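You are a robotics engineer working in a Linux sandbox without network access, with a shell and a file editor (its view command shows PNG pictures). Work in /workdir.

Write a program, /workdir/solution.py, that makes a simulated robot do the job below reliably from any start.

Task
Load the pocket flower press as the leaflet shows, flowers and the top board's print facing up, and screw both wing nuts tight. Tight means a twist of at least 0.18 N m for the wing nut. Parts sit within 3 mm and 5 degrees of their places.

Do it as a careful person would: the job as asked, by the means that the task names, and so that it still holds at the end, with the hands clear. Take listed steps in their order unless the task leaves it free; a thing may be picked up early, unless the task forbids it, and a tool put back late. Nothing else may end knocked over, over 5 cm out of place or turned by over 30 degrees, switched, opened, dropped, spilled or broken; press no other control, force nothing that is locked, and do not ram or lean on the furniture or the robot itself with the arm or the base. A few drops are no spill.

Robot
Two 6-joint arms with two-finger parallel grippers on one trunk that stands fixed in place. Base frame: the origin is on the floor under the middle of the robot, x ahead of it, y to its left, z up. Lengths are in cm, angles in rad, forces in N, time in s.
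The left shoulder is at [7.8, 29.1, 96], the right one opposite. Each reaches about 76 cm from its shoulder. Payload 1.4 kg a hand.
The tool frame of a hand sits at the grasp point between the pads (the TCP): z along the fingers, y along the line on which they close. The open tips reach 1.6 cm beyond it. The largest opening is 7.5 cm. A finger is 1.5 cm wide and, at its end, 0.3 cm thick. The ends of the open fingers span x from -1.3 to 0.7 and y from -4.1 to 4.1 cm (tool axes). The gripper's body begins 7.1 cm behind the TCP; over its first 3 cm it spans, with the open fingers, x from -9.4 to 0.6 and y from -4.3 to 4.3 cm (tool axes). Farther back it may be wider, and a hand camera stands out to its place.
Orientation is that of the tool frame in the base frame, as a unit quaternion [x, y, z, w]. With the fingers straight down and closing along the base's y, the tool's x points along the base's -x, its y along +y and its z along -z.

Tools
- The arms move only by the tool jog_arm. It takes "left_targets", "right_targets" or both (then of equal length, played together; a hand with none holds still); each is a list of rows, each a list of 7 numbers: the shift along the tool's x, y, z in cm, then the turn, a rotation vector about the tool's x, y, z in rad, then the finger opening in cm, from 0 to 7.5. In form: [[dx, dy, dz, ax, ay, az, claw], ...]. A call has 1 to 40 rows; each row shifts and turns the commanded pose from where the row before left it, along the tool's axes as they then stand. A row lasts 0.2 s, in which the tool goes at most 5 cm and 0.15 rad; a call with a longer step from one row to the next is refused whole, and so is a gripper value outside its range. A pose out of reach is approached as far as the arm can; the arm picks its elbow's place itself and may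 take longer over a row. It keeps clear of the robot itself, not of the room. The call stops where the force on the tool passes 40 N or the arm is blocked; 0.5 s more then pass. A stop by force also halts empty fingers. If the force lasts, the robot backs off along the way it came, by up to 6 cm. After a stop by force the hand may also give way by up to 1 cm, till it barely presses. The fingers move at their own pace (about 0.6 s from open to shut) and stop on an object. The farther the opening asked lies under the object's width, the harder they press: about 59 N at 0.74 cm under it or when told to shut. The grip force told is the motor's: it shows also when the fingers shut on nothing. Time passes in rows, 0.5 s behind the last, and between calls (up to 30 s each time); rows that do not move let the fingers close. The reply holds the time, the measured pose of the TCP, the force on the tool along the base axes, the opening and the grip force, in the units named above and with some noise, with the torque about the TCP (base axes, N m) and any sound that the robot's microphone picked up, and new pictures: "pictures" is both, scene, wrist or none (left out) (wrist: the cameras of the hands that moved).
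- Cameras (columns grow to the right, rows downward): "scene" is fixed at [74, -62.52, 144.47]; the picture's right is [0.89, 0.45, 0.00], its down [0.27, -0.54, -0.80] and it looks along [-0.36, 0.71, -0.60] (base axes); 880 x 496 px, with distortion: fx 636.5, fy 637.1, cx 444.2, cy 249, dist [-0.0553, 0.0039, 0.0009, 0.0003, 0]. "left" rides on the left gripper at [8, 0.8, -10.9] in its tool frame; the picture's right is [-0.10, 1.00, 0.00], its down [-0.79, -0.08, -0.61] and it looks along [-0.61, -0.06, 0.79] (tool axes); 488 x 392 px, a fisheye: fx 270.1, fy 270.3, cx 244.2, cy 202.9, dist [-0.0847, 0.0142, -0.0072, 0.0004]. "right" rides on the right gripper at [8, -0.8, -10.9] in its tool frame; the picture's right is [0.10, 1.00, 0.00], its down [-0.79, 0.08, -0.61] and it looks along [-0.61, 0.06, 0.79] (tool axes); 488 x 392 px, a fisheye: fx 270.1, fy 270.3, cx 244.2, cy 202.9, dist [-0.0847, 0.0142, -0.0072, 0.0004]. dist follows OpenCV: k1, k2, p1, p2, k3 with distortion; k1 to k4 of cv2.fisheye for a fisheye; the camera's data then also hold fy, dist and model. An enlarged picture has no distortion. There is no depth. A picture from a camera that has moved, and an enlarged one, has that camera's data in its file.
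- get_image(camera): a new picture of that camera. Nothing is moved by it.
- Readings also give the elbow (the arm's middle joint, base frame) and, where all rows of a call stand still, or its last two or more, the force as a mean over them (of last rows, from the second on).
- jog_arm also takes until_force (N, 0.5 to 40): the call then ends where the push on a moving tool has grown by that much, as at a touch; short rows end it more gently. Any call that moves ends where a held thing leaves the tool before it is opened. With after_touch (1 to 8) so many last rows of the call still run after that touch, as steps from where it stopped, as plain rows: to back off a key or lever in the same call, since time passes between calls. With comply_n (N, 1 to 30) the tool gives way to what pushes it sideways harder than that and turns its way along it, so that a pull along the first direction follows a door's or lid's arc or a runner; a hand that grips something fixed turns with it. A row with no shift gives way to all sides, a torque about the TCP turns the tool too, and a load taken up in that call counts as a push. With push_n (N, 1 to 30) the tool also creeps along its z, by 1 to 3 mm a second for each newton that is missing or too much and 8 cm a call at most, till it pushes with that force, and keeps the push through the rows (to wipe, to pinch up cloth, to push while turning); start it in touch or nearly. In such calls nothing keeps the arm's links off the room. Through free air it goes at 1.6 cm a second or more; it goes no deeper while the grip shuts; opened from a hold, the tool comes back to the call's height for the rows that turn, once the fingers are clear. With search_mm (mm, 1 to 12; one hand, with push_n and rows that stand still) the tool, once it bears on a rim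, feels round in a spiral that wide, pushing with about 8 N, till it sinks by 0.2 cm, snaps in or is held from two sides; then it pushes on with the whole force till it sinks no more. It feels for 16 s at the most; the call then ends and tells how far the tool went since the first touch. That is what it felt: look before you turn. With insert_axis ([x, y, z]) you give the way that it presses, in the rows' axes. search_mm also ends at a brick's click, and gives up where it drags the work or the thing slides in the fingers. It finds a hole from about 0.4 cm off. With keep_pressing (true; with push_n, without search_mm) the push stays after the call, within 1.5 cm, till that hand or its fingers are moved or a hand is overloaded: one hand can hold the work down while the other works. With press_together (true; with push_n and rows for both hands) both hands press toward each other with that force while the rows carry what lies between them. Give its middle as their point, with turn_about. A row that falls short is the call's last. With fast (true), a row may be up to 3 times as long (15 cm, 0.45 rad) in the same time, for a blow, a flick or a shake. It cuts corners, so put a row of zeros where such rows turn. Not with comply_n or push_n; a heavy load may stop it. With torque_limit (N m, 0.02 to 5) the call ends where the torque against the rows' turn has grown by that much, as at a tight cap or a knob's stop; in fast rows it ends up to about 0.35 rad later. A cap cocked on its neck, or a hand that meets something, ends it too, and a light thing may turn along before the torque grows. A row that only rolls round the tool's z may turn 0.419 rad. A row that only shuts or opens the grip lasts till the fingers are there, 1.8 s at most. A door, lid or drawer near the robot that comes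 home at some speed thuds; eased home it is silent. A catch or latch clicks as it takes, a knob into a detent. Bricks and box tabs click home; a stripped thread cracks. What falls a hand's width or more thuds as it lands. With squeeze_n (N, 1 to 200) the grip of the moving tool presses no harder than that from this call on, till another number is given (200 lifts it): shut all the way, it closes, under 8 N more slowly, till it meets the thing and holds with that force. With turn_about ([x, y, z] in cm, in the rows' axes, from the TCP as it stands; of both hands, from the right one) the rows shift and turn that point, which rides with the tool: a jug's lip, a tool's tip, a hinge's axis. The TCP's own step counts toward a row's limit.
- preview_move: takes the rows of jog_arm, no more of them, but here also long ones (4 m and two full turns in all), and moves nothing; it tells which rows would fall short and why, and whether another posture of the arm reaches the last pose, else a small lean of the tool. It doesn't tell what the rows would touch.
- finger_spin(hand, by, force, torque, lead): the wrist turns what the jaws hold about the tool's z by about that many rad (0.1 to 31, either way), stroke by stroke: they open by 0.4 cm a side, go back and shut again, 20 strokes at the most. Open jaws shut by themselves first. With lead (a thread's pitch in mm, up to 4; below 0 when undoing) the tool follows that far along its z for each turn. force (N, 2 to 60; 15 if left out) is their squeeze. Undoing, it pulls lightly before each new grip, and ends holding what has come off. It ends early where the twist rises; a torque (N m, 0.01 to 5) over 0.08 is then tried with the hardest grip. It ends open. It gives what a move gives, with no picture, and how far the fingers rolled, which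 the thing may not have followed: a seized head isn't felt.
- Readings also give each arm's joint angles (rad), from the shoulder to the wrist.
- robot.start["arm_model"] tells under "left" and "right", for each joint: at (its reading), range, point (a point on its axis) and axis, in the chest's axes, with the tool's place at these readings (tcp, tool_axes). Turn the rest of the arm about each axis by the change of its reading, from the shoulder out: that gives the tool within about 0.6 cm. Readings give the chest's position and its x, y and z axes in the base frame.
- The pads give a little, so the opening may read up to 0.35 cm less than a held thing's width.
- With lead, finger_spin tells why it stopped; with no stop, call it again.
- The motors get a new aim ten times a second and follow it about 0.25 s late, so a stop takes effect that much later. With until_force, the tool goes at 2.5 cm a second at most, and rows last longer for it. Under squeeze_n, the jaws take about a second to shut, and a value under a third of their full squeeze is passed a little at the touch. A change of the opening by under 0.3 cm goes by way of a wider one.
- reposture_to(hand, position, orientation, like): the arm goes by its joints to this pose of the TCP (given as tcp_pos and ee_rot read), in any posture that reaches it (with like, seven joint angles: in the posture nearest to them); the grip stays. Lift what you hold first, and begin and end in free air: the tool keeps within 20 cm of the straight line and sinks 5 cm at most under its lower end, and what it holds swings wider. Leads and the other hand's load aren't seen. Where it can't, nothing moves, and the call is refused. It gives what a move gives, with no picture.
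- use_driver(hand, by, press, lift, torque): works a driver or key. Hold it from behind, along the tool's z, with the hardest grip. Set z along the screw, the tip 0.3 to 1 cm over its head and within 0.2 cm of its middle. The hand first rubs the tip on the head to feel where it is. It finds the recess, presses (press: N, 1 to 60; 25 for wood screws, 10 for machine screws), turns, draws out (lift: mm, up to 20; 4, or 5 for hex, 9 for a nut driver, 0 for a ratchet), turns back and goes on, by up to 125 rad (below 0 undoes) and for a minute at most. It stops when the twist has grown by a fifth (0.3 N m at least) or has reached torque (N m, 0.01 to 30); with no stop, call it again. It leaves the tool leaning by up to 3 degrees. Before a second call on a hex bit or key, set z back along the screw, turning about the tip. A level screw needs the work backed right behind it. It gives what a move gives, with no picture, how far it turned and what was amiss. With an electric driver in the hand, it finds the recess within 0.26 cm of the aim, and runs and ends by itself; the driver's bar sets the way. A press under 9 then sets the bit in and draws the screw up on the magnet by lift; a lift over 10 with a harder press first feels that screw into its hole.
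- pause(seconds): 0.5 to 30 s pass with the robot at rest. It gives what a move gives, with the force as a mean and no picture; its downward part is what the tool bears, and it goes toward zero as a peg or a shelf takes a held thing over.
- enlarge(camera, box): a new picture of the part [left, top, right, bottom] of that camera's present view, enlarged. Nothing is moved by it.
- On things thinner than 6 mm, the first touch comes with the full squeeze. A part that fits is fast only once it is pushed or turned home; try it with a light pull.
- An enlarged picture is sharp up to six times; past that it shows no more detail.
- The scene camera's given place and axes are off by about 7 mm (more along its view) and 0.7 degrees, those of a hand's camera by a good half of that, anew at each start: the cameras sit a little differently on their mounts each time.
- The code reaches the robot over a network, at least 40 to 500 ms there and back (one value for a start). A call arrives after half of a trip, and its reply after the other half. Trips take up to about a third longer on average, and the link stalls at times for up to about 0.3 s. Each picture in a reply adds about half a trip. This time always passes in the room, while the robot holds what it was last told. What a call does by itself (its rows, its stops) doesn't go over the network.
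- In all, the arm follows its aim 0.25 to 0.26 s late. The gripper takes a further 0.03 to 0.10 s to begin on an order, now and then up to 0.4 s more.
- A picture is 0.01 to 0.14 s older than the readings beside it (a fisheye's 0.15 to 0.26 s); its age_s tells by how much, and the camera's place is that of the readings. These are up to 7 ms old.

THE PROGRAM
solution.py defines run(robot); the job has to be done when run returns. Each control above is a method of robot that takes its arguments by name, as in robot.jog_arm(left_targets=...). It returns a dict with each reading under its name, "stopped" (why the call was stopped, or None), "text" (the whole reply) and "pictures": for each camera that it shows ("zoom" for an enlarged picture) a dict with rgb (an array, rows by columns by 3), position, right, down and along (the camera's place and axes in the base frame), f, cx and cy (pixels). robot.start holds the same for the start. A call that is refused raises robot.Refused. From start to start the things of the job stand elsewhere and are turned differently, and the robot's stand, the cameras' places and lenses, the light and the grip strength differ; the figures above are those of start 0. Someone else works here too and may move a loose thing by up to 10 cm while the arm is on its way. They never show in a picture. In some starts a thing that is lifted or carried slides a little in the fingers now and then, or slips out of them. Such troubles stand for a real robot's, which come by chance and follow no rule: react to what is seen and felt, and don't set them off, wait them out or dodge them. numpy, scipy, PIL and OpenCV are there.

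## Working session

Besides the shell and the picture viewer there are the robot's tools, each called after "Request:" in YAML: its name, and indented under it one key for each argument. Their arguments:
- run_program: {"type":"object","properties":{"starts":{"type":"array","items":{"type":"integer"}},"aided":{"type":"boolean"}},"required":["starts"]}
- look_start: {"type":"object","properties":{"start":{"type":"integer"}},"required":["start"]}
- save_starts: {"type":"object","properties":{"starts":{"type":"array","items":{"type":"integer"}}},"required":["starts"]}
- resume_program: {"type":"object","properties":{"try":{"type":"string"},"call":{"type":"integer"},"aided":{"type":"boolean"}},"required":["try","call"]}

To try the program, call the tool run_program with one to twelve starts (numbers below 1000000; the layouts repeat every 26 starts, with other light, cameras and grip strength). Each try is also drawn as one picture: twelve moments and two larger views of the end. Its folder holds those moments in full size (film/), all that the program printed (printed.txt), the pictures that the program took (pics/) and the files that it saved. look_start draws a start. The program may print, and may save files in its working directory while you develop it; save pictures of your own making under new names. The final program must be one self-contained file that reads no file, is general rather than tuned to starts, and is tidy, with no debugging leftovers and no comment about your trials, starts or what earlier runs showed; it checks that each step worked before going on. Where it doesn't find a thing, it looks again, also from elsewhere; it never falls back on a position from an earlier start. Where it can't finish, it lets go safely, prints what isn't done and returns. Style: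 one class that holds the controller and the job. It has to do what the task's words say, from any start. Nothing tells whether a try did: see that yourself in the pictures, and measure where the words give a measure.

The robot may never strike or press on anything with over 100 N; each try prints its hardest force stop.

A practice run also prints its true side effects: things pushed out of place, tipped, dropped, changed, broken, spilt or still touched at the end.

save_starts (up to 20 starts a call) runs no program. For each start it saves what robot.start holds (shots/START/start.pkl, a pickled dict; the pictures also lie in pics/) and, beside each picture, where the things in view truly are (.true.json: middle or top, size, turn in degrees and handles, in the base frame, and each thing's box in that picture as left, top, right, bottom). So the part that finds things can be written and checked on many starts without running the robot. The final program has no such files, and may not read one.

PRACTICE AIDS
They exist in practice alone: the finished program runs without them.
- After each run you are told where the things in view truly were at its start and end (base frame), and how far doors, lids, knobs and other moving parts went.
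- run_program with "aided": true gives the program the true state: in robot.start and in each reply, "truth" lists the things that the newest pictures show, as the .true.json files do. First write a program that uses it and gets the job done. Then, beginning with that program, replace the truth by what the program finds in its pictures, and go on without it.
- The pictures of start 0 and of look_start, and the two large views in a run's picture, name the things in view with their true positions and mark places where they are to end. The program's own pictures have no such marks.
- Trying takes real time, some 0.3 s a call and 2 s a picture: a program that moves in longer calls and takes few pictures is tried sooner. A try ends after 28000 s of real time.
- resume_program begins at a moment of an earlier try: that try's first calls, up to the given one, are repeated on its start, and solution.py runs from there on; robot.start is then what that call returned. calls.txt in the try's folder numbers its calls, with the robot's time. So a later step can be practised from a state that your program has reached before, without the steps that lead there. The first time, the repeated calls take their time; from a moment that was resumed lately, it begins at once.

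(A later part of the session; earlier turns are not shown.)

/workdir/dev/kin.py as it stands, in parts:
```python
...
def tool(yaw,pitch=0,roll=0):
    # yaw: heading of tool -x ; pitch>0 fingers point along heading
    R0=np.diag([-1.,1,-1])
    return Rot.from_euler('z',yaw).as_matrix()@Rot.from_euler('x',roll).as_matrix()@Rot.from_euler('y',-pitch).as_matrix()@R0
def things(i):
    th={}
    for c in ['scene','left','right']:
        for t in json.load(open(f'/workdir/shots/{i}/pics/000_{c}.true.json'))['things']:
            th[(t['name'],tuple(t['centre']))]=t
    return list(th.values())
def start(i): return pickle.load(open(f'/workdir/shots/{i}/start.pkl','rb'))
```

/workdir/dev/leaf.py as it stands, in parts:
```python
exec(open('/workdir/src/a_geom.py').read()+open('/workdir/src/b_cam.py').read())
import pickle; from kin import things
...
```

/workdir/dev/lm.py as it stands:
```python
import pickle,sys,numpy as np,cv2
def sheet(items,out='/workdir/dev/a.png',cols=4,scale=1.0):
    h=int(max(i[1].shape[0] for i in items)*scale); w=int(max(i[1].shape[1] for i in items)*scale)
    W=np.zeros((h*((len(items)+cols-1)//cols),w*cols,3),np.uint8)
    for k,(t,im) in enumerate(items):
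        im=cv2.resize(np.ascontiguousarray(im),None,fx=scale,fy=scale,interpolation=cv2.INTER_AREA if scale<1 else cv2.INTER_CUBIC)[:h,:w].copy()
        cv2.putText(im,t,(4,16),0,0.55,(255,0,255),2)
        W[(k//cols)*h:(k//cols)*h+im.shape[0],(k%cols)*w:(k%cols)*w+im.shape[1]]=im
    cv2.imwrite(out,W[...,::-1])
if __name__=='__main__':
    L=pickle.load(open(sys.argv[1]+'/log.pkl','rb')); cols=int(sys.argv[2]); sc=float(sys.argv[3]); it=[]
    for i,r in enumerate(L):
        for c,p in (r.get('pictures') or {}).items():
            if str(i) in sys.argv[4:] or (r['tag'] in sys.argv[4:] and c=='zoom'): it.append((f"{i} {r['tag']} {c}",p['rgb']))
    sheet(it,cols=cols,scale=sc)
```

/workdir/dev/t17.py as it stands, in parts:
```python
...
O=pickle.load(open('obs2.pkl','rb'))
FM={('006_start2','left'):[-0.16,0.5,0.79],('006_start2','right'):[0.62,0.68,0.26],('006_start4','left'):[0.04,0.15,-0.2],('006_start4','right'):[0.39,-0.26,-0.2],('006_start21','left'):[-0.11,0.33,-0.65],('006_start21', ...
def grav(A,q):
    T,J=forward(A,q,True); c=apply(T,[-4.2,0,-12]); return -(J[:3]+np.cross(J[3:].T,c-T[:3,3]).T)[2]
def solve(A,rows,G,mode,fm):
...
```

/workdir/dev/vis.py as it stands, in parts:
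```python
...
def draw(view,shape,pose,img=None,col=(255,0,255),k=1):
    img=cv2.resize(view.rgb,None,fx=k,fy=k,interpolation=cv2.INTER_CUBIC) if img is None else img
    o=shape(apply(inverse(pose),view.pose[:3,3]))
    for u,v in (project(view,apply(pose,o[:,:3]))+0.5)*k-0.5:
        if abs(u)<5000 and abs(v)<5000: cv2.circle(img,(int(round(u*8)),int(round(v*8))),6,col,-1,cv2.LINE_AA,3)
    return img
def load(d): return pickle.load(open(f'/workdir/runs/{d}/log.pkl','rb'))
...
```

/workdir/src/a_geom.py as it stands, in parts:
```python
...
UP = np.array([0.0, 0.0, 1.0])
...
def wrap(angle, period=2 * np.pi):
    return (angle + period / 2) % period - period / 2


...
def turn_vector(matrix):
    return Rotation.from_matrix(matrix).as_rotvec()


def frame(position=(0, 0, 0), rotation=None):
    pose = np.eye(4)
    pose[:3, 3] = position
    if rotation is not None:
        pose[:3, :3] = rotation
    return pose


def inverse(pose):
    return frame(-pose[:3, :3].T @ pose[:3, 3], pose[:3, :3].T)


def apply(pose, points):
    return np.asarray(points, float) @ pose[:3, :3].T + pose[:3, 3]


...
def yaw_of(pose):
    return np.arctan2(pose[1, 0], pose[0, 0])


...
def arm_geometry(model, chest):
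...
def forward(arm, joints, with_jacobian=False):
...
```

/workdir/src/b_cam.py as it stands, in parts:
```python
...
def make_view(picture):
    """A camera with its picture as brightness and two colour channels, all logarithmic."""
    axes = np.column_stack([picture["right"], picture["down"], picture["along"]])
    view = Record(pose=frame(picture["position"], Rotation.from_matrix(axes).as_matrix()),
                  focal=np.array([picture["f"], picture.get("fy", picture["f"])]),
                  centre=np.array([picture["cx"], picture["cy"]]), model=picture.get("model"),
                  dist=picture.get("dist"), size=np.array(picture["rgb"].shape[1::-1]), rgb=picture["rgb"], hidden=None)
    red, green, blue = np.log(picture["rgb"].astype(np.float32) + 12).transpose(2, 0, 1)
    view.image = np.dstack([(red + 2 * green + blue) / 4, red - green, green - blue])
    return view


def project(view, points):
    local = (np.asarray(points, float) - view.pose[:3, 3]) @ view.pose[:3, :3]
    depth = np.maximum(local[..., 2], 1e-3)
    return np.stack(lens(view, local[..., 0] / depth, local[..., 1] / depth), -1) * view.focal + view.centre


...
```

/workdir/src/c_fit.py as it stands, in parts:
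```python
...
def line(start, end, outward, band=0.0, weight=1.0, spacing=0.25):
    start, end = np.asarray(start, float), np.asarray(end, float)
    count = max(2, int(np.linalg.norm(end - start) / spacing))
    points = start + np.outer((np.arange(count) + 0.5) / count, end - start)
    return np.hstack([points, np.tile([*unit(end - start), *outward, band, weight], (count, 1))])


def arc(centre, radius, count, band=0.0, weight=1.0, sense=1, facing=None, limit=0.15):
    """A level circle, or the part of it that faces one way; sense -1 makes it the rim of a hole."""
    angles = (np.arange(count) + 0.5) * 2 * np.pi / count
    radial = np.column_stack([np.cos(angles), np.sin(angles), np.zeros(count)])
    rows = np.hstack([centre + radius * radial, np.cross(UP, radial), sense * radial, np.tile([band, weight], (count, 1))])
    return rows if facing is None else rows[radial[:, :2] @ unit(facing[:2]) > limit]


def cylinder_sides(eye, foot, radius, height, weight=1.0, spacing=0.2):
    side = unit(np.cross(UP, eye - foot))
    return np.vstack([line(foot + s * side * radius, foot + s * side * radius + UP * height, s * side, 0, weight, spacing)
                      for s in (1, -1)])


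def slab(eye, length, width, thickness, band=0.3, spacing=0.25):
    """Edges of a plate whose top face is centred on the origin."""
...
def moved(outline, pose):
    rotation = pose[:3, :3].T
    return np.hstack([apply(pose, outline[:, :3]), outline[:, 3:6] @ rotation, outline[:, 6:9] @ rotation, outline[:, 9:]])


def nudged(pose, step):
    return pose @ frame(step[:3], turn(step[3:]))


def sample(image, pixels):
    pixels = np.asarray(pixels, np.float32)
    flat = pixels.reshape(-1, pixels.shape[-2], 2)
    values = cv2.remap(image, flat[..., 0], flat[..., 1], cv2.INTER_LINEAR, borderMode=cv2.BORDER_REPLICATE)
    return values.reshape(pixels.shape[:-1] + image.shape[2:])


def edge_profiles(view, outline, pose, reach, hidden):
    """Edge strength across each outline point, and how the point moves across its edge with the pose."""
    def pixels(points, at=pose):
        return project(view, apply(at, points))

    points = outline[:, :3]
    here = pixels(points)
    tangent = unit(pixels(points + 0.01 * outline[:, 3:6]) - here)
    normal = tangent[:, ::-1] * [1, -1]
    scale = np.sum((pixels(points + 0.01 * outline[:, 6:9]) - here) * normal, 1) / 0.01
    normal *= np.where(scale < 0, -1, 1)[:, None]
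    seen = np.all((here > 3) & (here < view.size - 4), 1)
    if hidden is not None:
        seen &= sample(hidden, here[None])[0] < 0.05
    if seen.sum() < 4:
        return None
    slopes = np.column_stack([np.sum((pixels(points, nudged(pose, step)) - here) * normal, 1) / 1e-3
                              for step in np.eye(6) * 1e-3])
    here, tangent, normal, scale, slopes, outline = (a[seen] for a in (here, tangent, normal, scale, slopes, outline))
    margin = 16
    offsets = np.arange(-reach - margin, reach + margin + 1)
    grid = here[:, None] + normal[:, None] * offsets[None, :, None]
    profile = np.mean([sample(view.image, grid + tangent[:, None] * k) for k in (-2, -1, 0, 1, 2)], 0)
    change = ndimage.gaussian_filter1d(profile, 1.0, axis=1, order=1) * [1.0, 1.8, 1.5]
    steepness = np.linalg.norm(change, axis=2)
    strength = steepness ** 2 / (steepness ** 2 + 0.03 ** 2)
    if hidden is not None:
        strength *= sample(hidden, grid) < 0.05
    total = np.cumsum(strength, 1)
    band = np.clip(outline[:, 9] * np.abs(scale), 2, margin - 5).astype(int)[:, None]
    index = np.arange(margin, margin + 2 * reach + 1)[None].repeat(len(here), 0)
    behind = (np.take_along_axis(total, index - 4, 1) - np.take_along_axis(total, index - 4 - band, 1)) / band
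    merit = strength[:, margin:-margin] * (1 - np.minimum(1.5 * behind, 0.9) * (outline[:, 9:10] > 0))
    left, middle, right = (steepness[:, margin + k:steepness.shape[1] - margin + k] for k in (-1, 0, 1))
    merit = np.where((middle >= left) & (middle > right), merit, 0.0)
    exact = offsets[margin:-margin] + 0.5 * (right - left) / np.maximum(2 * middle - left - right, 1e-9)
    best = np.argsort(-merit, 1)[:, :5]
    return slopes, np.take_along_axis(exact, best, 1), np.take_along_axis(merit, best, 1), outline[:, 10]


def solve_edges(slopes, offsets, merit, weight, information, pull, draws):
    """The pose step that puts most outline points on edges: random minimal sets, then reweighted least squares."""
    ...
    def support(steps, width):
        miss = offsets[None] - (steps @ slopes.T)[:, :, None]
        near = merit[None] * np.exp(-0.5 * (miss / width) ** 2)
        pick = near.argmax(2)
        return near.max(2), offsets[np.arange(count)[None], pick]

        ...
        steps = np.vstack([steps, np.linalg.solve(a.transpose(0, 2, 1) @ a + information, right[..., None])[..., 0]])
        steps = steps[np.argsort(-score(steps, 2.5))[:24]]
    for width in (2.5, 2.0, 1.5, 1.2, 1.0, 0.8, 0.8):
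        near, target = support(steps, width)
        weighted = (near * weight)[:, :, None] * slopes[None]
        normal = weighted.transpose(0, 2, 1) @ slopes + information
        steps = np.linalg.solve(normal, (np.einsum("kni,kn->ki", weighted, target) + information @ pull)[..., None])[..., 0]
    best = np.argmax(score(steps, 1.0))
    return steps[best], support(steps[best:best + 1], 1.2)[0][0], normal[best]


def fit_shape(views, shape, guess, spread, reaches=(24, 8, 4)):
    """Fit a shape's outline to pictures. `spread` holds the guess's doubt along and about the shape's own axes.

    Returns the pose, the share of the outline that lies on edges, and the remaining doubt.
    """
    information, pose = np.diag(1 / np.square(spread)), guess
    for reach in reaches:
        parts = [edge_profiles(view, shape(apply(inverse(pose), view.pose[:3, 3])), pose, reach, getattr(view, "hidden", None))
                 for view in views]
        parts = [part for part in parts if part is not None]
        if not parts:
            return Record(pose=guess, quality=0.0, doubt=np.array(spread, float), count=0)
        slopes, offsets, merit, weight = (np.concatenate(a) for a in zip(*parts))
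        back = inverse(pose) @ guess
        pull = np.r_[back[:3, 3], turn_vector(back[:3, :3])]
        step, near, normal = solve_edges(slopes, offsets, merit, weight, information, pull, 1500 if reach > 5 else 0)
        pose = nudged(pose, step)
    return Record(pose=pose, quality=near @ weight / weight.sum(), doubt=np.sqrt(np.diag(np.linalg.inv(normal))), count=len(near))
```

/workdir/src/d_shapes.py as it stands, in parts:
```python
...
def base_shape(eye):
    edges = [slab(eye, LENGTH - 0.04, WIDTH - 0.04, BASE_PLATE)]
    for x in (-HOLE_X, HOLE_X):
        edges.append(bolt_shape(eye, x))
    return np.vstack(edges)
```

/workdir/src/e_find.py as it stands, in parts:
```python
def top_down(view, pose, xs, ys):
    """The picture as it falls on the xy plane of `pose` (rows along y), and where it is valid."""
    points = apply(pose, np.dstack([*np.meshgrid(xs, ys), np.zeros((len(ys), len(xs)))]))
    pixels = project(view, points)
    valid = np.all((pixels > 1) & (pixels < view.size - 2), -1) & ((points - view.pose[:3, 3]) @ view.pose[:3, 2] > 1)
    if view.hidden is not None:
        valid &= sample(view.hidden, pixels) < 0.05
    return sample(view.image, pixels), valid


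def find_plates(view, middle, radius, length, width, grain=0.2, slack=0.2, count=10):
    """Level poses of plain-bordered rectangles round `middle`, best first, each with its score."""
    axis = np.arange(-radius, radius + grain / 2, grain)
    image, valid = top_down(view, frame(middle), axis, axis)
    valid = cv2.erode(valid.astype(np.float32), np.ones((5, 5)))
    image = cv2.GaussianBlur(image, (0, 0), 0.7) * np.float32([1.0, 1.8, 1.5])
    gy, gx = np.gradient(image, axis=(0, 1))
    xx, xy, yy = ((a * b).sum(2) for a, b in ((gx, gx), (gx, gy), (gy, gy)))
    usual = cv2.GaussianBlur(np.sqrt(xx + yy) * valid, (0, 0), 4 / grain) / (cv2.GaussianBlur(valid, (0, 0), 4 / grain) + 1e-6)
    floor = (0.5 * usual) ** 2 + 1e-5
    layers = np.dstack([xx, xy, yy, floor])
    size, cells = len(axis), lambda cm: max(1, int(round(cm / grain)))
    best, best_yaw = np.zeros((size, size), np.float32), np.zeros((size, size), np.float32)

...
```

```bash
cd /workdir; python - <<'E'
s=open('src/b_cam.py').read()
s=s.replace('''    """A camera with its picture as brightness and two colour channels, all logarithmic."""
''','')
s=s.replace('''    view = Record(pose=frame(picture["position"], Rotation.from_matrix(axes).as_matrix()),
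                  focal=np.array([picture["f"], picture.get("fy", picture["f"])]),
                  centre=np.array([picture["cx"], picture["cy"]]), model=picture.get("model"),
                  dist=picture.get("dist"), size=np.array(picture["rgb"].shape[1::-1]), rgb=picture["rgb"], hidden=None)
    red, green, blue = np.log(picture["rgb"].astype(np.float32) + 12).transpose(2, 0, 1)
    view.image = np.dstack([(red + 2 * green + blue) / 4, red - green, green - blue])
    return view
''','''    return Record(pose=frame(picture["position"], Rotation.from_matrix(axes).as_matrix()),
                  focal=np.array([picture["f"], picture.get("fy", picture["f"])]),
                  centre=np.array([picture["cx"], picture["cy"]]), model=picture.get("model"),
                  dist=picture.get("dist"), size=np.array(picture["rgb"].shape[1::-1]),
                  image=picture["rgb"].astype(np.float32) + 12, hidden=None, rgb=picture["rgb"])


def tones(logarithms):
    """Brightness, redness and yellowness from the logarithms of red, green and blue."""
    return logarithms @ np.float32([[0.25, 1.8, 0.0], [0.5, -1.8, 1.5], [0.25, 0.0, -1.5]])
''')
open('src/b_cam.py','w').write(s)
s=open('src/c_fit.py').read()
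s=s.replace('''    change = ndimage.gaussian_filter1d(profile, 1.0, axis=1, order=1) * [1.0, 1.8, 1.5]
    steepness = np.linalg.norm(change, axis=2)
    strength = steepness ** 2 / (steepness ** 2 + 0.03 ** 2)
''','''    change = ndimage.gaussian_filter1d(profile, 1.0, axis=1, order=1)
    surround = ndimage.gaussian_filter1d(profile, 4.0, axis=1)
    contrast = np.linalg.norm(tones(change / surround), axis=2)
    steepness = contrast * surround.mean(2)
    strength = contrast ** 2 / (contrast ** 2 + 0.03 ** 2)
''')
open('src/c_fit.py','w').write(s)
s=open('src/e_find.py').read()
s=s.replace("return sample(view.image, pixels), valid","return tones(np.log(sample(view.image, pixels))), valid").replace(" * np.float32([1.0, 1.8, 1.5])","")
open('src/e_find.py','w').write(s)
E
cd dev; cat > t18.py <<'E'
exec(open('t17.py').read().split('for d,o in O.items')[0])
it=[]
for d,o in O.items():
    L=load(d)
    for h in('left','right'):
        A=arm_geometry(o['start']['arm_model'][h],np.array(o['start']['chest position']))
        rows=[r for r in o['rows'] if r['h']==h and r['quality']>0.6][:18]; S=[]
        for r in rows:
            r['M']=inverse(forward(A,r['q']))@r['cam']; r['g']=grav(A,r['q'])
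            v=make_view(L[r['i']]['pictures']['zoom']); v.pose=np.eye(4)
            f=fit_shape([v],base_shape,r['obs'],[.5,.5,.5,.03,.03,.03],(6,4)); r['obs']=f.pose
            # residual per edge group
            eye=apply(inverse(f.pose),[0,0,0]); ol=base_shape(eye); S.append(f.doubt)
        if h=='left': v.pose=inverse(f.pose); it.append((d,draw(v,base_shape,np.eye(4),k=2)))
        fm=np.array(FM[d,h])
        for mode in('','fs'):
            x,e,c=solve(A,rows,o['G'],mode,fm); print(d,h,'%3s'%mode,'cost %.1f'%c,np.sqrt((e**2).mean(0)),'cam-f',x[6:9]-fm,'z %.2f s %.2f%%'%(x[15],x[16]*100),np.mean(S,0)*[10,10,10,57,57,57])
sheet(it[:2],cols=2)
E
python t18.py
```

```text
006_start2 left     cost 29.3 [0.39 0.18 0.41 0.73 0.17 0.12] cam-f [ 0.17  0.1  -0.18] z -0.00 s -0.00% [0.09 0.1  0.28 0.23 0.2  0.1 ]
006_start2 left  fs cost 30.4 [0.41 0.2  0.38 0.73 0.17 0.12] cam-f [ 0.05  0.02 -0.01] z -0.00 s -0.99% [0.09 0.1  0.28 0.23 0.2  0.1 ]
006_start2 right     cost 59.9 [0.59 0.6  0.82 0.45 0.47 0.28] cam-f [ 0.09  0.12 -0.55] z 0.00 s -0.00% [0.11 0.15 0.28 0.23 0.17 0.11]
006_start2 right  fs cost 60.0 [0.59 0.72 0.69 0.49 0.47 0.27] cam-f [ 0.02 -0.04 -0.1 ] z 0.00 s -2.56% [0.11 0.15 0.28 0.23 0.17 0.11]
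006_start4 left     cost 58.6 [0.41 0.39 0.69 1.25 0.2  0.21] cam-f [ 0.11  0.18 -0.33] z -0.00 s -0.00% [0.1  0.14 0.31 0.25 0.22 0.12]
006_start4 left  fs cost 61.4 [0.45 0.38 0.74 1.25 0.2  0.22] cam-f [ 0.02  0.04 -0.05] z -0.00 s -1.33% [0.1  0.14 0.31 0.25 0.22 0.12]
006_start4 right     cost 100.4 [0.49 0.7  1.46 1.09 0.69 0.38] cam-f [ 0.03  0.   -0.36] z -0.00 s -0.00% [0.09 0.17 0.28 0.26 0.19 0.14]
006_start4 right  fs cost 99.2 [0.53 0.62 1.41 1.09 0.67 0.39] cam-f [ 0.01 -0.05 -0.03] z 0.00 s -1.95% [0.09 0.17 0.28 0.26 0.19 0.14]
006_start21 left     cost 39.0 [0.36 0.43 0.71 0.33 0.25 0.28] cam-f [ 0.16  0.14 -0.48] z -0.00 s -0.00% [0.11 0.13 0.31 0.25 0.24 0.13]
006_start21 left  fs cost 43.7 [0.43 0.42 0.78 0.33 0.25 0.27] cam-f [ 0.02  0.02 -0.12] z -0.00 s -1.55% [0.11 0.13 0.31 0.25 0.24 0.13]
006_start21 right     cost 145.2 [0.84 0.92 2.05 1.09 0.86 0.34] cam-f [ 0.2   0.09 -0.34] z 0.00 s 0.00% [0.12 0.16 0.3  0.25 0.18 0.13]
006_start21 right  fs cost 149.0 [0.74 0.94 2.1  1.1  0.87 0.34] cam-f [ 0.03  0.   -0.32] z -0.00 s 0.81% [0.12 0.16 0.3  0.25 0.18 0.13]
```

View /workdir/dev/a.png

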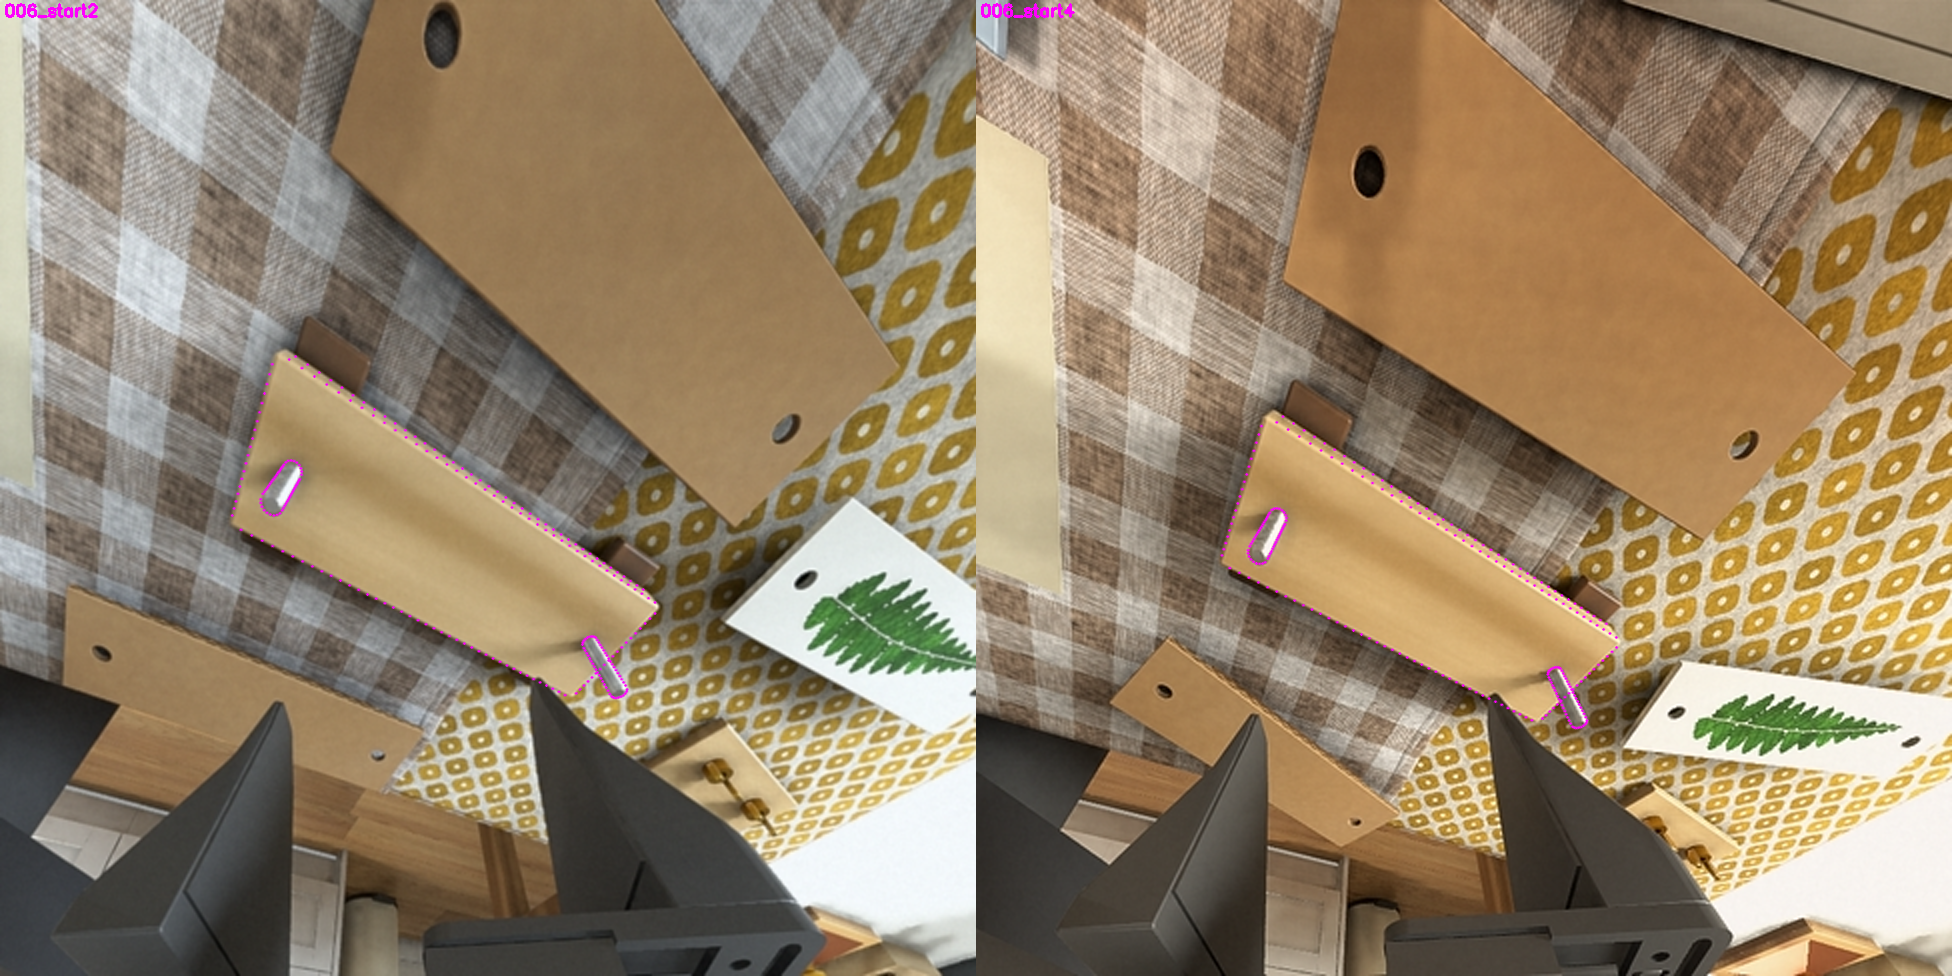

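```bash
cd /workdir/dev; cat > t19.py <<'E'
exec(open('t17.py').read().split('for d,o in O.items')[0])
for d,o in O.items():
    L=load(d)
    for h in('left',):
        A=arm_geometry(o['start']['arm_model'][h],np.array(o['start']['chest position']))
        rows=[r for r in o['rows'] if r['h']==h and r['quality']>0.6][:18]
        for r in rows: r['o0']=r['obs']
        for k in(0.97,0.985,1,1.015):
            Q=[]
            for r in rows:
                r['M']=inverse(forward(A,r['q']))@r['cam']; r['g']=grav(A,r['q'])
                v=make_view(L[r['i']]['pictures']['zoom']); v.pose=np.eye(4); v.focal=v.focal*k
                f=fit_shape([v],base_shape,r['o0'],[.5,.5,.5,.03,.03,.03],(12,5,4)); r['obs']=f.pose; Q.append(f.quality)
            fm=np.array(FM[d,h]); x,e,c=solve(A,rows,o['G'],'',fm); print(d,h,k,'q %.3f cost %.1f'%(np.mean(Q),c),np.sqrt((e**2).mean(0)),'cam-f',x[6:9]-fm)
        R=[]
        for r in rows:
            v=make_view(L[r['i']]['pictures']['zoom']); v.pose=np.eye(4)
            f=fit_shape([v],base_shape,r['o0'],[.5,.5,.5,.03,.03,.03],(6,4)); ol=base_shape(apply(inverse(f.pose),[0,0,0]))
            here=project(v,apply(f.pose,ol[:,:3])); ok=np.all((here>3)&(here<v.size-4),1); ol=ol[ok]
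            sl,off,mer,wt=edge_profiles(v,ol,f.pose,4,None); sc=np.abs(np.sum(sl[:,:3]*ol[:,6:9],1))
            R.append(np.c_[ol,off[:,0]/sc,mer[:,0]])
        R=np.vstack(R); R=R[R[:,12]>.5]; sl=R[:,10]<=1; bolt=np.abs(np.abs(R[:,0])-6.6)+np.abs(R[:,1])<.5
        for n,m in dict(endtop=~bolt&(abs(R[:,6])>.9)&(R[:,2]==0),endlow=~bolt&(abs(R[:,6])>.9)&(R[:,2]<0),sidetop=~bolt&(abs(R[:,7])>.9)&(R[:,2]==0),sidelow=~bolt&(abs(R[:,7])>.9)&(R[:,2]<0),bside=bolt&(R[:,5]>.9),tip=bolt&(R[:,5]<.1)&(R[:,2]>1),foot=bolt&(R[:,5]<.1)&(R[:,2]<1)).items(): print('   ',n,m.sum(),'%.3f'%np.median(R[m,11]),end='')
        print()
E
python t19.py
```

```text
006_start2 left 0.97 q 0.759 cost 36.9 [0.37 0.24 0.55 0.76 0.27 0.11] cam-f [0.23 0.02 0.24]
006_start2 left 0.985 q 0.761 cost 23.1 [0.36 0.2  0.41 0.31 0.25 0.1 ] cam-f [0.21 0.07 0.03]
006_start2 left 1 q 0.761 cost 30.2 [0.39 0.18 0.41 0.73 0.2  0.12] cam-f [ 0.17  0.11 -0.19]
006_start2 left 1.015 q 0.757 cost 56.6 [0.43 0.23 0.79 1.12 0.29 0.2 ] cam-f [ 0.11  0.21 -0.47]
    endtop 536 -0.013    endlow 75 0.008    sidetop 1263 -0.011    sidelow 615 -0.006    bside 1157 -0.004    tip 276 -0.004    foot 324 -0.047
006_start4 left 0.97 q 0.751 cost 60.4 [0.45 0.41 0.7  1.24 0.25 0.19] cam-f [0.14 0.1  0.15]
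006_start4 left 0.985 q 0.756 cost 52.1 [0.43 0.4  0.71 0.86 0.29 0.29] cam-f [ 0.1   0.14 -0.11]
006_start4 left 1 q 0.758 cost 57.9 [0.41 0.4  0.66 1.24 0.2  0.21] cam-f [ 0.1   0.18 -0.34]
006_start4 left 1.015 q 0.757 cost 66.4 [0.4  0.43 0.9  1.23 0.25 0.26] cam-f [ 0.11  0.22 -0.58]
    endtop 478 -0.022    endlow 92 -0.110    sidetop 1359 -0.016    sidelow 656 0.001    bside 1195 -0.002    tip 276 -0.004    foot 325 -0.045
006_start21 left 0.97 q 0.756 cost 62.3 [0.36 0.26 0.85 1.12 0.3  0.21] cam-f [ 0.16 -0.04  0.09]
006_start21 left 0.985 q 0.759 cost 45.7 [0.38 0.37 0.74 0.62 0.29 0.27] cam-f [ 0.17  0.07 -0.18]
006_start21 left 1 q 0.759 cost 37.9 [0.35 0.45 0.71 0.31 0.21 0.29] cam-f [ 0.16  0.14 -0.5 ]
006_start21 left 1.015 q 0.759 cost 46.5 [0.41 0.55 0.78 0.34 0.25 0.32] cam-f [ 0.15  0.25 -0.81]
    endtop 445 -0.015    endlow 81 -0.113    sidetop 1364 -0.013    sidelow 615 0.012    bside 1207 -0.013    tip 287 0.001    foot 325 -0.059
```

```bash
cd /workdir/dev; cat > t20.py <<'E'
from vis import *
p=[0.215, 0.499, 0.691, 2.019, -1.346, -3.689, 1.172]
def mk(p,w):
    E=[]
    def ln(a,b,o,band,wt,n): return line(a,b,o,band,wt,np.linalg.norm(np.subtract(a,b))/(n+.5))
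    for s in(1,-1):
        f=lambda x,dy,z:(x,s*(w/2+dy),z)
        E+=[ln(f(.7,p[0],.8),f(.7,p[1],-.8),(0,s,0),0,1,14),ln(f(.7,p[2],-1.6),f(.7,p[3],-4.8),(0,s,0),0.3,1,18),
            ln(f(p[4],0,.8),f(p[5],0,-2.8),(0,-s,0),0.0,1,28),ln(f(.7,-.05,p[6]),f(.7,.2,p[6]),(0,0,1),0,1,5)]
    return np.vstack(E)
for d in('006_start2','006_start4','006_start21'):
  L=load(d); s=L[0]
  for h in('left','right'):
    A=arm_geometry(s['arm_model'][h],np.array(s['chest position'])); v=make_view(s['pictures'][h]); M=v.pose=inverse(A.tool)@v.pose
    f=fit_shape([v],lambda e:mk(p,7.49),np.eye(4),[.4,.4,.4,.002,.002,.002],(14,5,3)); E=inverse(M)@inverse(f.pose)@M
    V=[make_view(r['pictures']['zoom']) for r in L if r['tag']=='v'+h]
    for u in V: u.pose=M
    g=fit_shape(V,lambda e:mk(p,7.49),f.pose,[.4,.4,.4,.0002,.0002,.0002],(8,5,3)); E2=inverse(M)@inverse(g.pose)@M
    print(d,h,E[:3,3],E2[:3,3],round(g.quality,2),v.focal,v.dist.tolist(),[round(u.focal[0]) for u in V][:6])
E
python t20.py
```

```text
006_start2 left [-0.17  0.47  0.76] [-0.19  0.48  0.73] 0.91 [270.1 270.3] [-0.0847, 0.0142, -0.0072, 0.0004] [174, 298, 308, 233, 241, 375]
006_start2 right [0.64 0.7  0.2 ] [0.62 0.71 0.16] 0.88 [270.1 270.3] [-0.0847, 0.0142, -0.0072, 0.0004] [230, 260, 268, 321, 303, 275]
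006_start4 left [ 0.05  0.15 -0.19] [ 0.03  0.14 -0.22] 0.91 [270.1 270.3] [-0.0847, 0.0142, -0.0072, 0.0004] [175, 295, 310, 233, 242, 177]
006_start4 right [ 0.4  -0.27 -0.21] [ 0.38 -0.26 -0.25] 0.9 [270.1 270.3] [-0.0847, 0.0142, -0.0072, 0.0004] [233, 261, 306, 248, 306, 308]
006_start21 left [-0.12  0.34 -0.63] [-0.14  0.34 -0.65] 0.9 [270.1 270.3] [-0.0847, 0.0142, -0.0072, 0.0004] [173, 297, 312, 233, 243, 377]
006_start21 right [-0.11  0.03  0.19] [-0.13  0.03  0.15] 0.82 [270.1 270.3] [-0.0847, 0.0142, -0.0072, 0.0004] [223, 262, 307, 254, 328, 303]
```

```bash
cd /workdir; python - <<'E'
s=open('src/b_cam.py').read()
s=s.replace('''image=picture["rgb"].astype(np.float32) + 12, hidden=None, rgb=picture["rgb"])''','''image=picture["rgb"].astype(np.float32) + 12, hidden=None, rgb=picture["rgb"])''')
s+='''

def cover(view, corners):
    """Mark the pixels behind a convex body as hidden."""
    corners = np.asarray(corners, float)
    shares = np.linspace(0, 1, 6)[:, None, None, None]
    points = (shares * corners[:, None] + (1 - shares) * corners[None]).reshape(-1, 3)
    points = points[(points - view.pose[:3, 3]) @ view.pose[:3, 2] > 1]
    if view.hidden is None:
        view.hidden = np.zeros(view.image.shape[:2], np.float32)
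    if len(points):
        cv2.fillConvexPoly(view.hidden, cv2.convexHull(np.clip(project(view, points), -8000, 8000).astype(np.int32)), 1.0)


def box(xs, ys, zs):
    return np.array([(x, y, z) for x in xs for y in ys for z in zs], float)
'''
open('src/b_cam.py','w').write(s)
s=open('src/c_fit.py').read()
s=s.replace("def edge_profiles(view, outline, pose, reach, hidden):","def edge_profiles(view, outline, pose, reach):")
s=s.replace('''    if hidden is not None:
        seen &= sample(hidden, here[None])[0] < 0.05''','''    if view.hidden is not None:
        seen &= sample(view.hidden, here[None])[0] < 0.05''')
s=s.replace('''    if hidden is not None:
        strength *= sample(hidden, grid) < 0.05''','''    if view.hidden is not None:
        strength *= sample(view.hidden, grid) < 0.05''')
s=s.replace('''                              for step in np.eye(6) * 1e-3])''','''                              for step in np.eye(6) * 1e-3] + [np.sum((here - view.centre) * normal, 1)])''')
s=s.replace('''and how the point moves across its edge with the pose."""''','''and how the point moves across its edge with pose and focal length."""''')
s=s.replace("np.take_along_axis(merit, best, 1), outline[:, 10]","np.take_along_axis(merit, best, 1), outline")
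s=s.replace("    return steps[best], support(steps[best:best + 1], 1.2)[0][0], normal[best]","    near, target = support(steps[best:best + 1], 1.2)\n    return steps[best], near[0], target[0] - slopes @ steps[best], normal[best]")
i=s.index("def fit_shape")
s=s[:i]+'''def fit_shape(views, shape, guess, spread, reaches=(24, 8, 4)):
    """Fit a shape's outline to pictures. `spread` holds the guess's doubt along and about the shape's own axes.

    Returns the pose, the share of the outline that lies on edges, the remaining doubt and the matched edges.
    """
    information, pose = np.diag(1 / np.square(spread)), guess
    for reach in reaches:
        outlines = [shape(apply(inverse(pose), view.pose[:3, 3])) for view in views]
        parts = [part for part in (edge_profiles(*pair, pose, reach) for pair in zip(views, outlines)) if part]
        if not parts:
            return Record(pose=guess, quality=0.0, shown=0.0, doubt=np.array(spread, float))
        slopes, offsets, merit, outline = (np.concatenate(a) for a in zip(*parts))
        back, weight = inverse(pose) @ guess, outline[:, 10]
        pull = np.r_[back[:3, 3], turn_vector(back[:3, :3])]
        step, near, miss, normal = solve_edges(slopes[:, :6], offsets, merit, weight, information, pull, 1500 if reach > 5 else 0)
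        pose = nudged(pose, step)
    return Record(pose=pose, quality=near @ weight / weight.sum(), shown=len(outline) / sum(map(len, outlines)),
                  doubt=np.sqrt(np.diag(np.linalg.inv(normal))), outline=outline, near=near, miss=miss, slopes=slopes)
'''
open('src/c_fit.py','w').write(s)
E
cat > src/d_shapes.py <<'E'


# The kit's measures in cm. Each shape's origin is the middle of its top face, x along its length.
TABLE = 76.0
LENGTH, WIDTH = 16.0, 5.2
HOLE_X, HOLE_RADIUS = 6.6, 0.4
BASE_TOP, BASE_PLATE, BOLT_HEIGHT, BOLT_RADIUS = 2.2, 1.2, 3.6, 0.3
REST_HEIGHT = 1.6
THICKNESS = {"fern": 0.4, "vent": 0.4, "daisy": 0.4, "board": 1.0}
LAYERS = ["fern", "vent", "daisy", "vent", "board"]
BEVEL = 0.06


def bolt_shape(eye, x, bare_from=0.0, weight=2.0):
    foot = np.array([x, 0.0, bare_from])
    tip = np.array([x, 0.0, BOLT_HEIGHT])
    away = tip - eye
    steep = abs(away[2]) > np.hypot(*away[:2])
    edges = [arc(tip - UP * 0.1, BOLT_RADIUS, 20, 0, weight, facing=away) if steep
             else arc(tip, BOLT_RADIUS - 0.1, 16, 0, weight, facing=away, limit=0.4)]
    if np.hypot(*away[:2]) > 0.12 * abs(away[2]) and bare_from < BOLT_HEIGHT - 0.3:
        edges.append(cylinder_sides(eye, foot, BOLT_RADIUS, BOLT_HEIGHT - 0.1 - bare_from, weight / 2))
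    return np.vstack(edges)


def press_shape(eye, stack=0.0):
    """The base with its bolts and a stack of this height on it."""
    plate = slab(eye - UP * stack, LENGTH - BEVEL, WIDTH - BEVEL, BASE_PLATE + stack)
    return np.vstack([moved(plate, frame(UP * stack))] + [bolt_shape(eye, x, stack) for x in (-HOLE_X, HOLE_X)])


def card_shape(eye, thickness=0.4):
    holes = [arc(np.array([x, 0.0, 0.0]), HOLE_RADIUS, 20, 0, 1.5, sense=-1) for x in (-HOLE_X, HOLE_X)]
    return np.vstack([slab(eye, LENGTH - BEVEL / 2, WIDTH - BEVEL / 2, thickness), *holes])


def finger_shape(opening):
    """The fingers' outline in the tool frame, as the hand's camera sees it."""
    edges = []
    for side in (1, -1):
        def at(x, out, z):
            return x, side * (opening / 2 + out), z
        edges += [line(at(0.7, 0.215, 0.8), at(0.7, 0.5, -0.8), (0, side, 0), 0.0, 1, 0.11),
                  line(at(0.7, 0.69, -1.6), at(0.7, 2.02, -4.8), (0, side, 0), 0.3, 1, 0.19),
                  line(at(-1.346, 0, 0.8), at(-3.689, 0, -2.8), (0, -side, 0), 0.0, 1, 0.15),
                  line(at(0.7, -0.05, 1.17), at(0.7, 0.2, 1.17), (0, 0, 1), 0.0, 1, 0.049)]
    return np.vstack(edges)


def hand_bodies(opening, margin):
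    """Convex bodies in the tool frame that enclose the fingers and the gripper's front."""
    bodies = [box((-9.4, 0.7), (-6.3, 6.3), (-6.3 + margin, -11.0))]
    for side in (1, -1):
        inner = opening / 2 - margin
        rings = [box((-back - margin, 0.7 + margin), (side * inner, side * (opening / 2 + out + margin)), (z,))
                 for back, out, z in ((0.7, 0.3, 1.5 + margin), (2.8, 0.6, -1.3), (6.0, 2.3, -5.2), (7.0, 2.3, -7.0))]
        bodies += [np.vstack(pair) for pair in zip(rings, rings[1:])]
    return bodies
E
cat >> src/e_find.py <<'E'


def print_shares(view, pose):
    """How much of a plate's face is greener, yellower or browner than its own border, and the border's tones."""
    xs, ys = np.arange(-5.4, 5.5, 0.1), np.arange(-2.3, 2.31, 0.1)
    patch, valid = top_down(view, pose, xs, ys)
    rim = np.abs(ys) > 2.05
    valid = valid[~rim] & valid[rim].all(0)
    if valid.mean() < 0.3:
        return None
    border = ndimage.median_filter(np.median(patch[rim], 0), (11, 1), mode="nearest")
    light, red, yellow = (patch[~rim] - border)[valid].T
    return Record(green=np.mean((red < -0.3) & (light < -0.15)), yellow=np.mean((yellow > 0.7) & (red > 0)),
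                  brown=np.mean((light < -0.2) & (red > 0.1) & (np.abs(yellow) < 0.7)),
                  plain=np.mean((np.abs(red) < 0.15) & (np.abs(yellow) < 0.2)), border=np.median(border, 0))
E
cd dev; cat > t21.py <<'E'
from vis import *
from kin import things,start
names={'pocket press base':'base','fern blotter':'fern','vent card':'vent','daisy blotter':'daisy','top board':'board'}
from multiprocessing import Pool
def job(i):
    s=start(i); out=[]
    import json
    T={(t['name'],round(t['centre'][0])):t for c in('scene','left','right') for t in json.load(open(f'/workdir/shots/{i}/pics/000_{c}.true.json'))['things'] if t['name'] in names}.values() if 0 else [t for t in things(i) if t['name'] in names]
    for cam in('scene','left'):
        v=make_view(s['pictures'][cam])
        if cam!='scene':
            A=arm_geometry(s['arm_model'][cam],np.array(s['chest position']))
            for b in hand_bodies(7.5,0.5): cover(v,apply(A.tool,b))
            F=find_plates(v,np.r_[A.tool[:2,3]+[5,0],78.1],36,16,5.2,0.2,0.3,count=10)
        else: F=find_plates(v,np.array([48,14,78.1]),50,16,5.2,count=12)
        for f in F:
            d=[np.linalg.norm(f.pose[:2,3]-t['centre'][:2])+10*(abs(wrap(yaw_of(f.pose)-np.radians(t['yaw']),np.pi))>.2) for t in T]; k=int(np.argmin(d)); name=names[T[k]['name']] if d[k]<4.6 else 'none'
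            sp=[.6,.4,.6,.05,.05,.05] if cam!='scene' else [.5,.4,.3,.01,.01,.04]
            fits=[fit_shape([v],sh,f.pose,sp,(8,4,3)) for sh in(press_shape,card_shape,lambda e:card_shape(e,1.0))]
            sp=[(lambda m:g.near[m].mean() if m.any() else -1)(g.outline[:,10]>1 if j else g.outline[:,2]>0.01) if g.quality else 0 for j,g in enumerate(fits)]
            b=fits[int(np.argmax([g.quality for g in fits]))]; p=print_shares(v,b.pose)
            if p: out.append((name,cam,i,round(d[k],1),f.score,b.shown,*[g.quality for g in fits],*sp,p.green,p.yellow,p.brown,p.plain,*p.border))
    return out
R=sum(Pool(2).map(job,range(26)),[]); pickle.dump(R,open('t21.pkl','wb'))
print('score shown qbase qcard qboard bolts holes holes2 green yellow brown plain L a b')
for cam in('scene','left'):
  for n in list(names.values())+['none']:
    X=np.array([r[4:] for r in R if r[0]==n and r[1]==cam]); print(cam,n,len(X))
    if len(X):
        for p in(5,50,95): print('    ',np.percentile(X,p,axis=0))
E
time python t21.py
```

```text
score shown qbase qcard qboard bolts holes holes2 green yellow brown plain L a b
scene base 26
     [0.31 1.   0.53 0.38 0.37 0.74 0.45 0.37 0.   0.   0.   0.95 4.48 0.14 0.36]
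     [0.35 1.   0.57 0.48 0.47 0.83 0.61 0.61 0.   0.   0.01 0.98 4.87 0.26 0.42]
     [0.45 1.   0.65 0.52 0.54 0.91 0.69 0.71 0.   0.   0.06 0.99 5.04 0.38 0.55]
scene fern 26
     [ 0.61  1.    0.45  0.67  0.61  0.34  0.78  0.77  0.37  0.    0.    0.49  4.66 -0.14 -0.05]
     [ 0.64  1.    0.5   0.76  0.68  0.44  0.86  0.86  0.43  0.    0.    0.5   5.29 -0.03  0.04]
     [0.69 1.   0.66 0.81 0.79 0.52 0.92 0.92 0.45 0.   0.   0.53 5.5  0.1  0.16]
scene vent 52
     [0.35 1.   0.43 0.62 0.59 0.27 0.65 0.67 0.   0.   0.   1.   4.21 0.26 0.35]
     [0.57 1.   0.51 0.78 0.72 0.34 0.85 0.85 0.   0.   0.   1.   4.61 0.38 0.44]
     [0.62 1.   0.57 0.82 0.8  0.45 0.91 0.91 0.   0.   0.   1.   4.82 0.48 0.56]
scene daisy 26
     [ 0.36  1.    0.33  0.49  0.43  0.29  0.6   0.57  0.    0.1   0.    0.64  4.7  -0.33 -0.23]
     [ 0.57  1.    0.44  0.66  0.57  0.41  0.82  0.82  0.    0.13  0.01  0.66  5.22 -0.21 -0.11]
     [ 0.62  1.    0.59  0.73  0.7   0.54  0.92  0.91  0.    0.14  0.01  0.73  5.41 -0.1  -0.04]
scene board 20
     [0.33 1.   0.32 0.45 0.4  0.36 0.72 0.73 0.   0.   0.24 0.71 4.95 0.21 0.41]
     [0.37 1.   0.36 0.52 0.48 0.46 0.87 0.87 0.   0.   0.27 0.77 5.24 0.29 0.51]
     [0.41 1.   0.41 0.55 0.54 0.58 0.91 0.92 0.   0.02 0.3  0.82 5.37 0.4  0.58]
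scene none 162
     [ 0.26  1.    0.28  0.3   0.28  0.15  0.03  0.04  0.    0.    0.    0.74  4.05 -0.14 -0.1 ]
     [0.29 1.   0.37 0.37 0.36 0.36 0.33 0.34 0.   0.   0.06 0.97 4.99 0.07 0.14]
     [0.35 1.   0.48 0.51 0.48 0.59 0.58 0.61 0.   0.02 0.2  1.   5.55 0.42 0.63]
left base 18
     [0.31 0.56 0.57 0.44 0.47 0.77 0.5  0.54 0.   0.   0.   0.96 4.67 0.07 0.2 ]
     [0.39 0.64 0.66 0.63 0.57 0.85 0.71 0.69 0.   0.   0.   0.99 5.03 0.19 0.3 ]
     [0.45 0.99 0.74 0.71 0.68 0.92 0.81 0.82 0.   0.   0.   1.   5.37 0.38 0.5 ]
left fern 1
     [ 0.34  0.58  0.43  0.6   0.5   0.48  0.92  0.93  0.48  0.    0.    0.38  5.32 -0.02 -0.01]
     [ 0.34  0.58  0.43  0.6   0.5   0.48  0.92  0.93  0.48  0.    0.    0.38  5.32 -0.02 -0.01]
     [ 0.34  0.58  0.43  0.6   0.5   0.48  0.92  0.93  0.48  0.    0.    0.38  5.32 -0.02 -0.01]
left vent 42
     [0.34 0.68 0.49 0.68 0.6  0.33 0.72 0.7  0.   0.   0.   1.   4.39 0.28 0.37]
     [0.48 0.97 0.56 0.76 0.7  0.46 0.85 0.84 0.   0.   0.   1.   4.66 0.39 0.46]
     [0.64 1.   0.65 0.82 0.8  0.73 0.92 0.9  0.   0.   0.   1.   5.05 0.51 0.58]
left daisy 26
     [ 0.4   0.64  0.44  0.64  0.59  0.33  0.81  0.8   0.    0.09  0.    0.64  4.93 -0.33 -0.23]
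     [ 0.49  1.    0.54  0.73  0.68  0.41  0.87  0.86  0.    0.15  0.    0.67  5.31 -0.23 -0.12]
     [ 0.62  1.    0.59  0.77  0.74  0.47  0.89  0.89  0.    0.17  0.07  0.73  5.46 -0.05  0.03]
left board 19
     [0.27 0.58 0.28 0.41 0.4  0.24 0.48 0.6  0.   0.   0.06 0.62 4.94 0.13 0.34]
     [0.33 0.9  0.35 0.53 0.54 0.36 0.89 0.88 0.   0.   0.29 0.73 5.31 0.26 0.49]
     [0.37 1.   0.41 0.64 0.58 0.45 0.93 0.92 0.   0.   0.33 0.95 5.43 0.38 0.59]
left none 139
     [ 0.27  0.62  0.23  0.22  0.23  0.08  0.01  0.01  0.    0.    0.    0.81  4.66 -0.08 -0.03]
     [0.31 1.   0.41 0.41 0.41 0.31 0.27 0.27 0.   0.   0.04 0.98 5.18 0.06 0.1 ]
     [0.38 1.   0.56 0.59 0.58 0.46 0.68 0.64 0.   0.02 0.22 1.   5.53 0.18 0.3 ]
real	1m51.992s
user	3m35.973s
sys	0m1.368s
```

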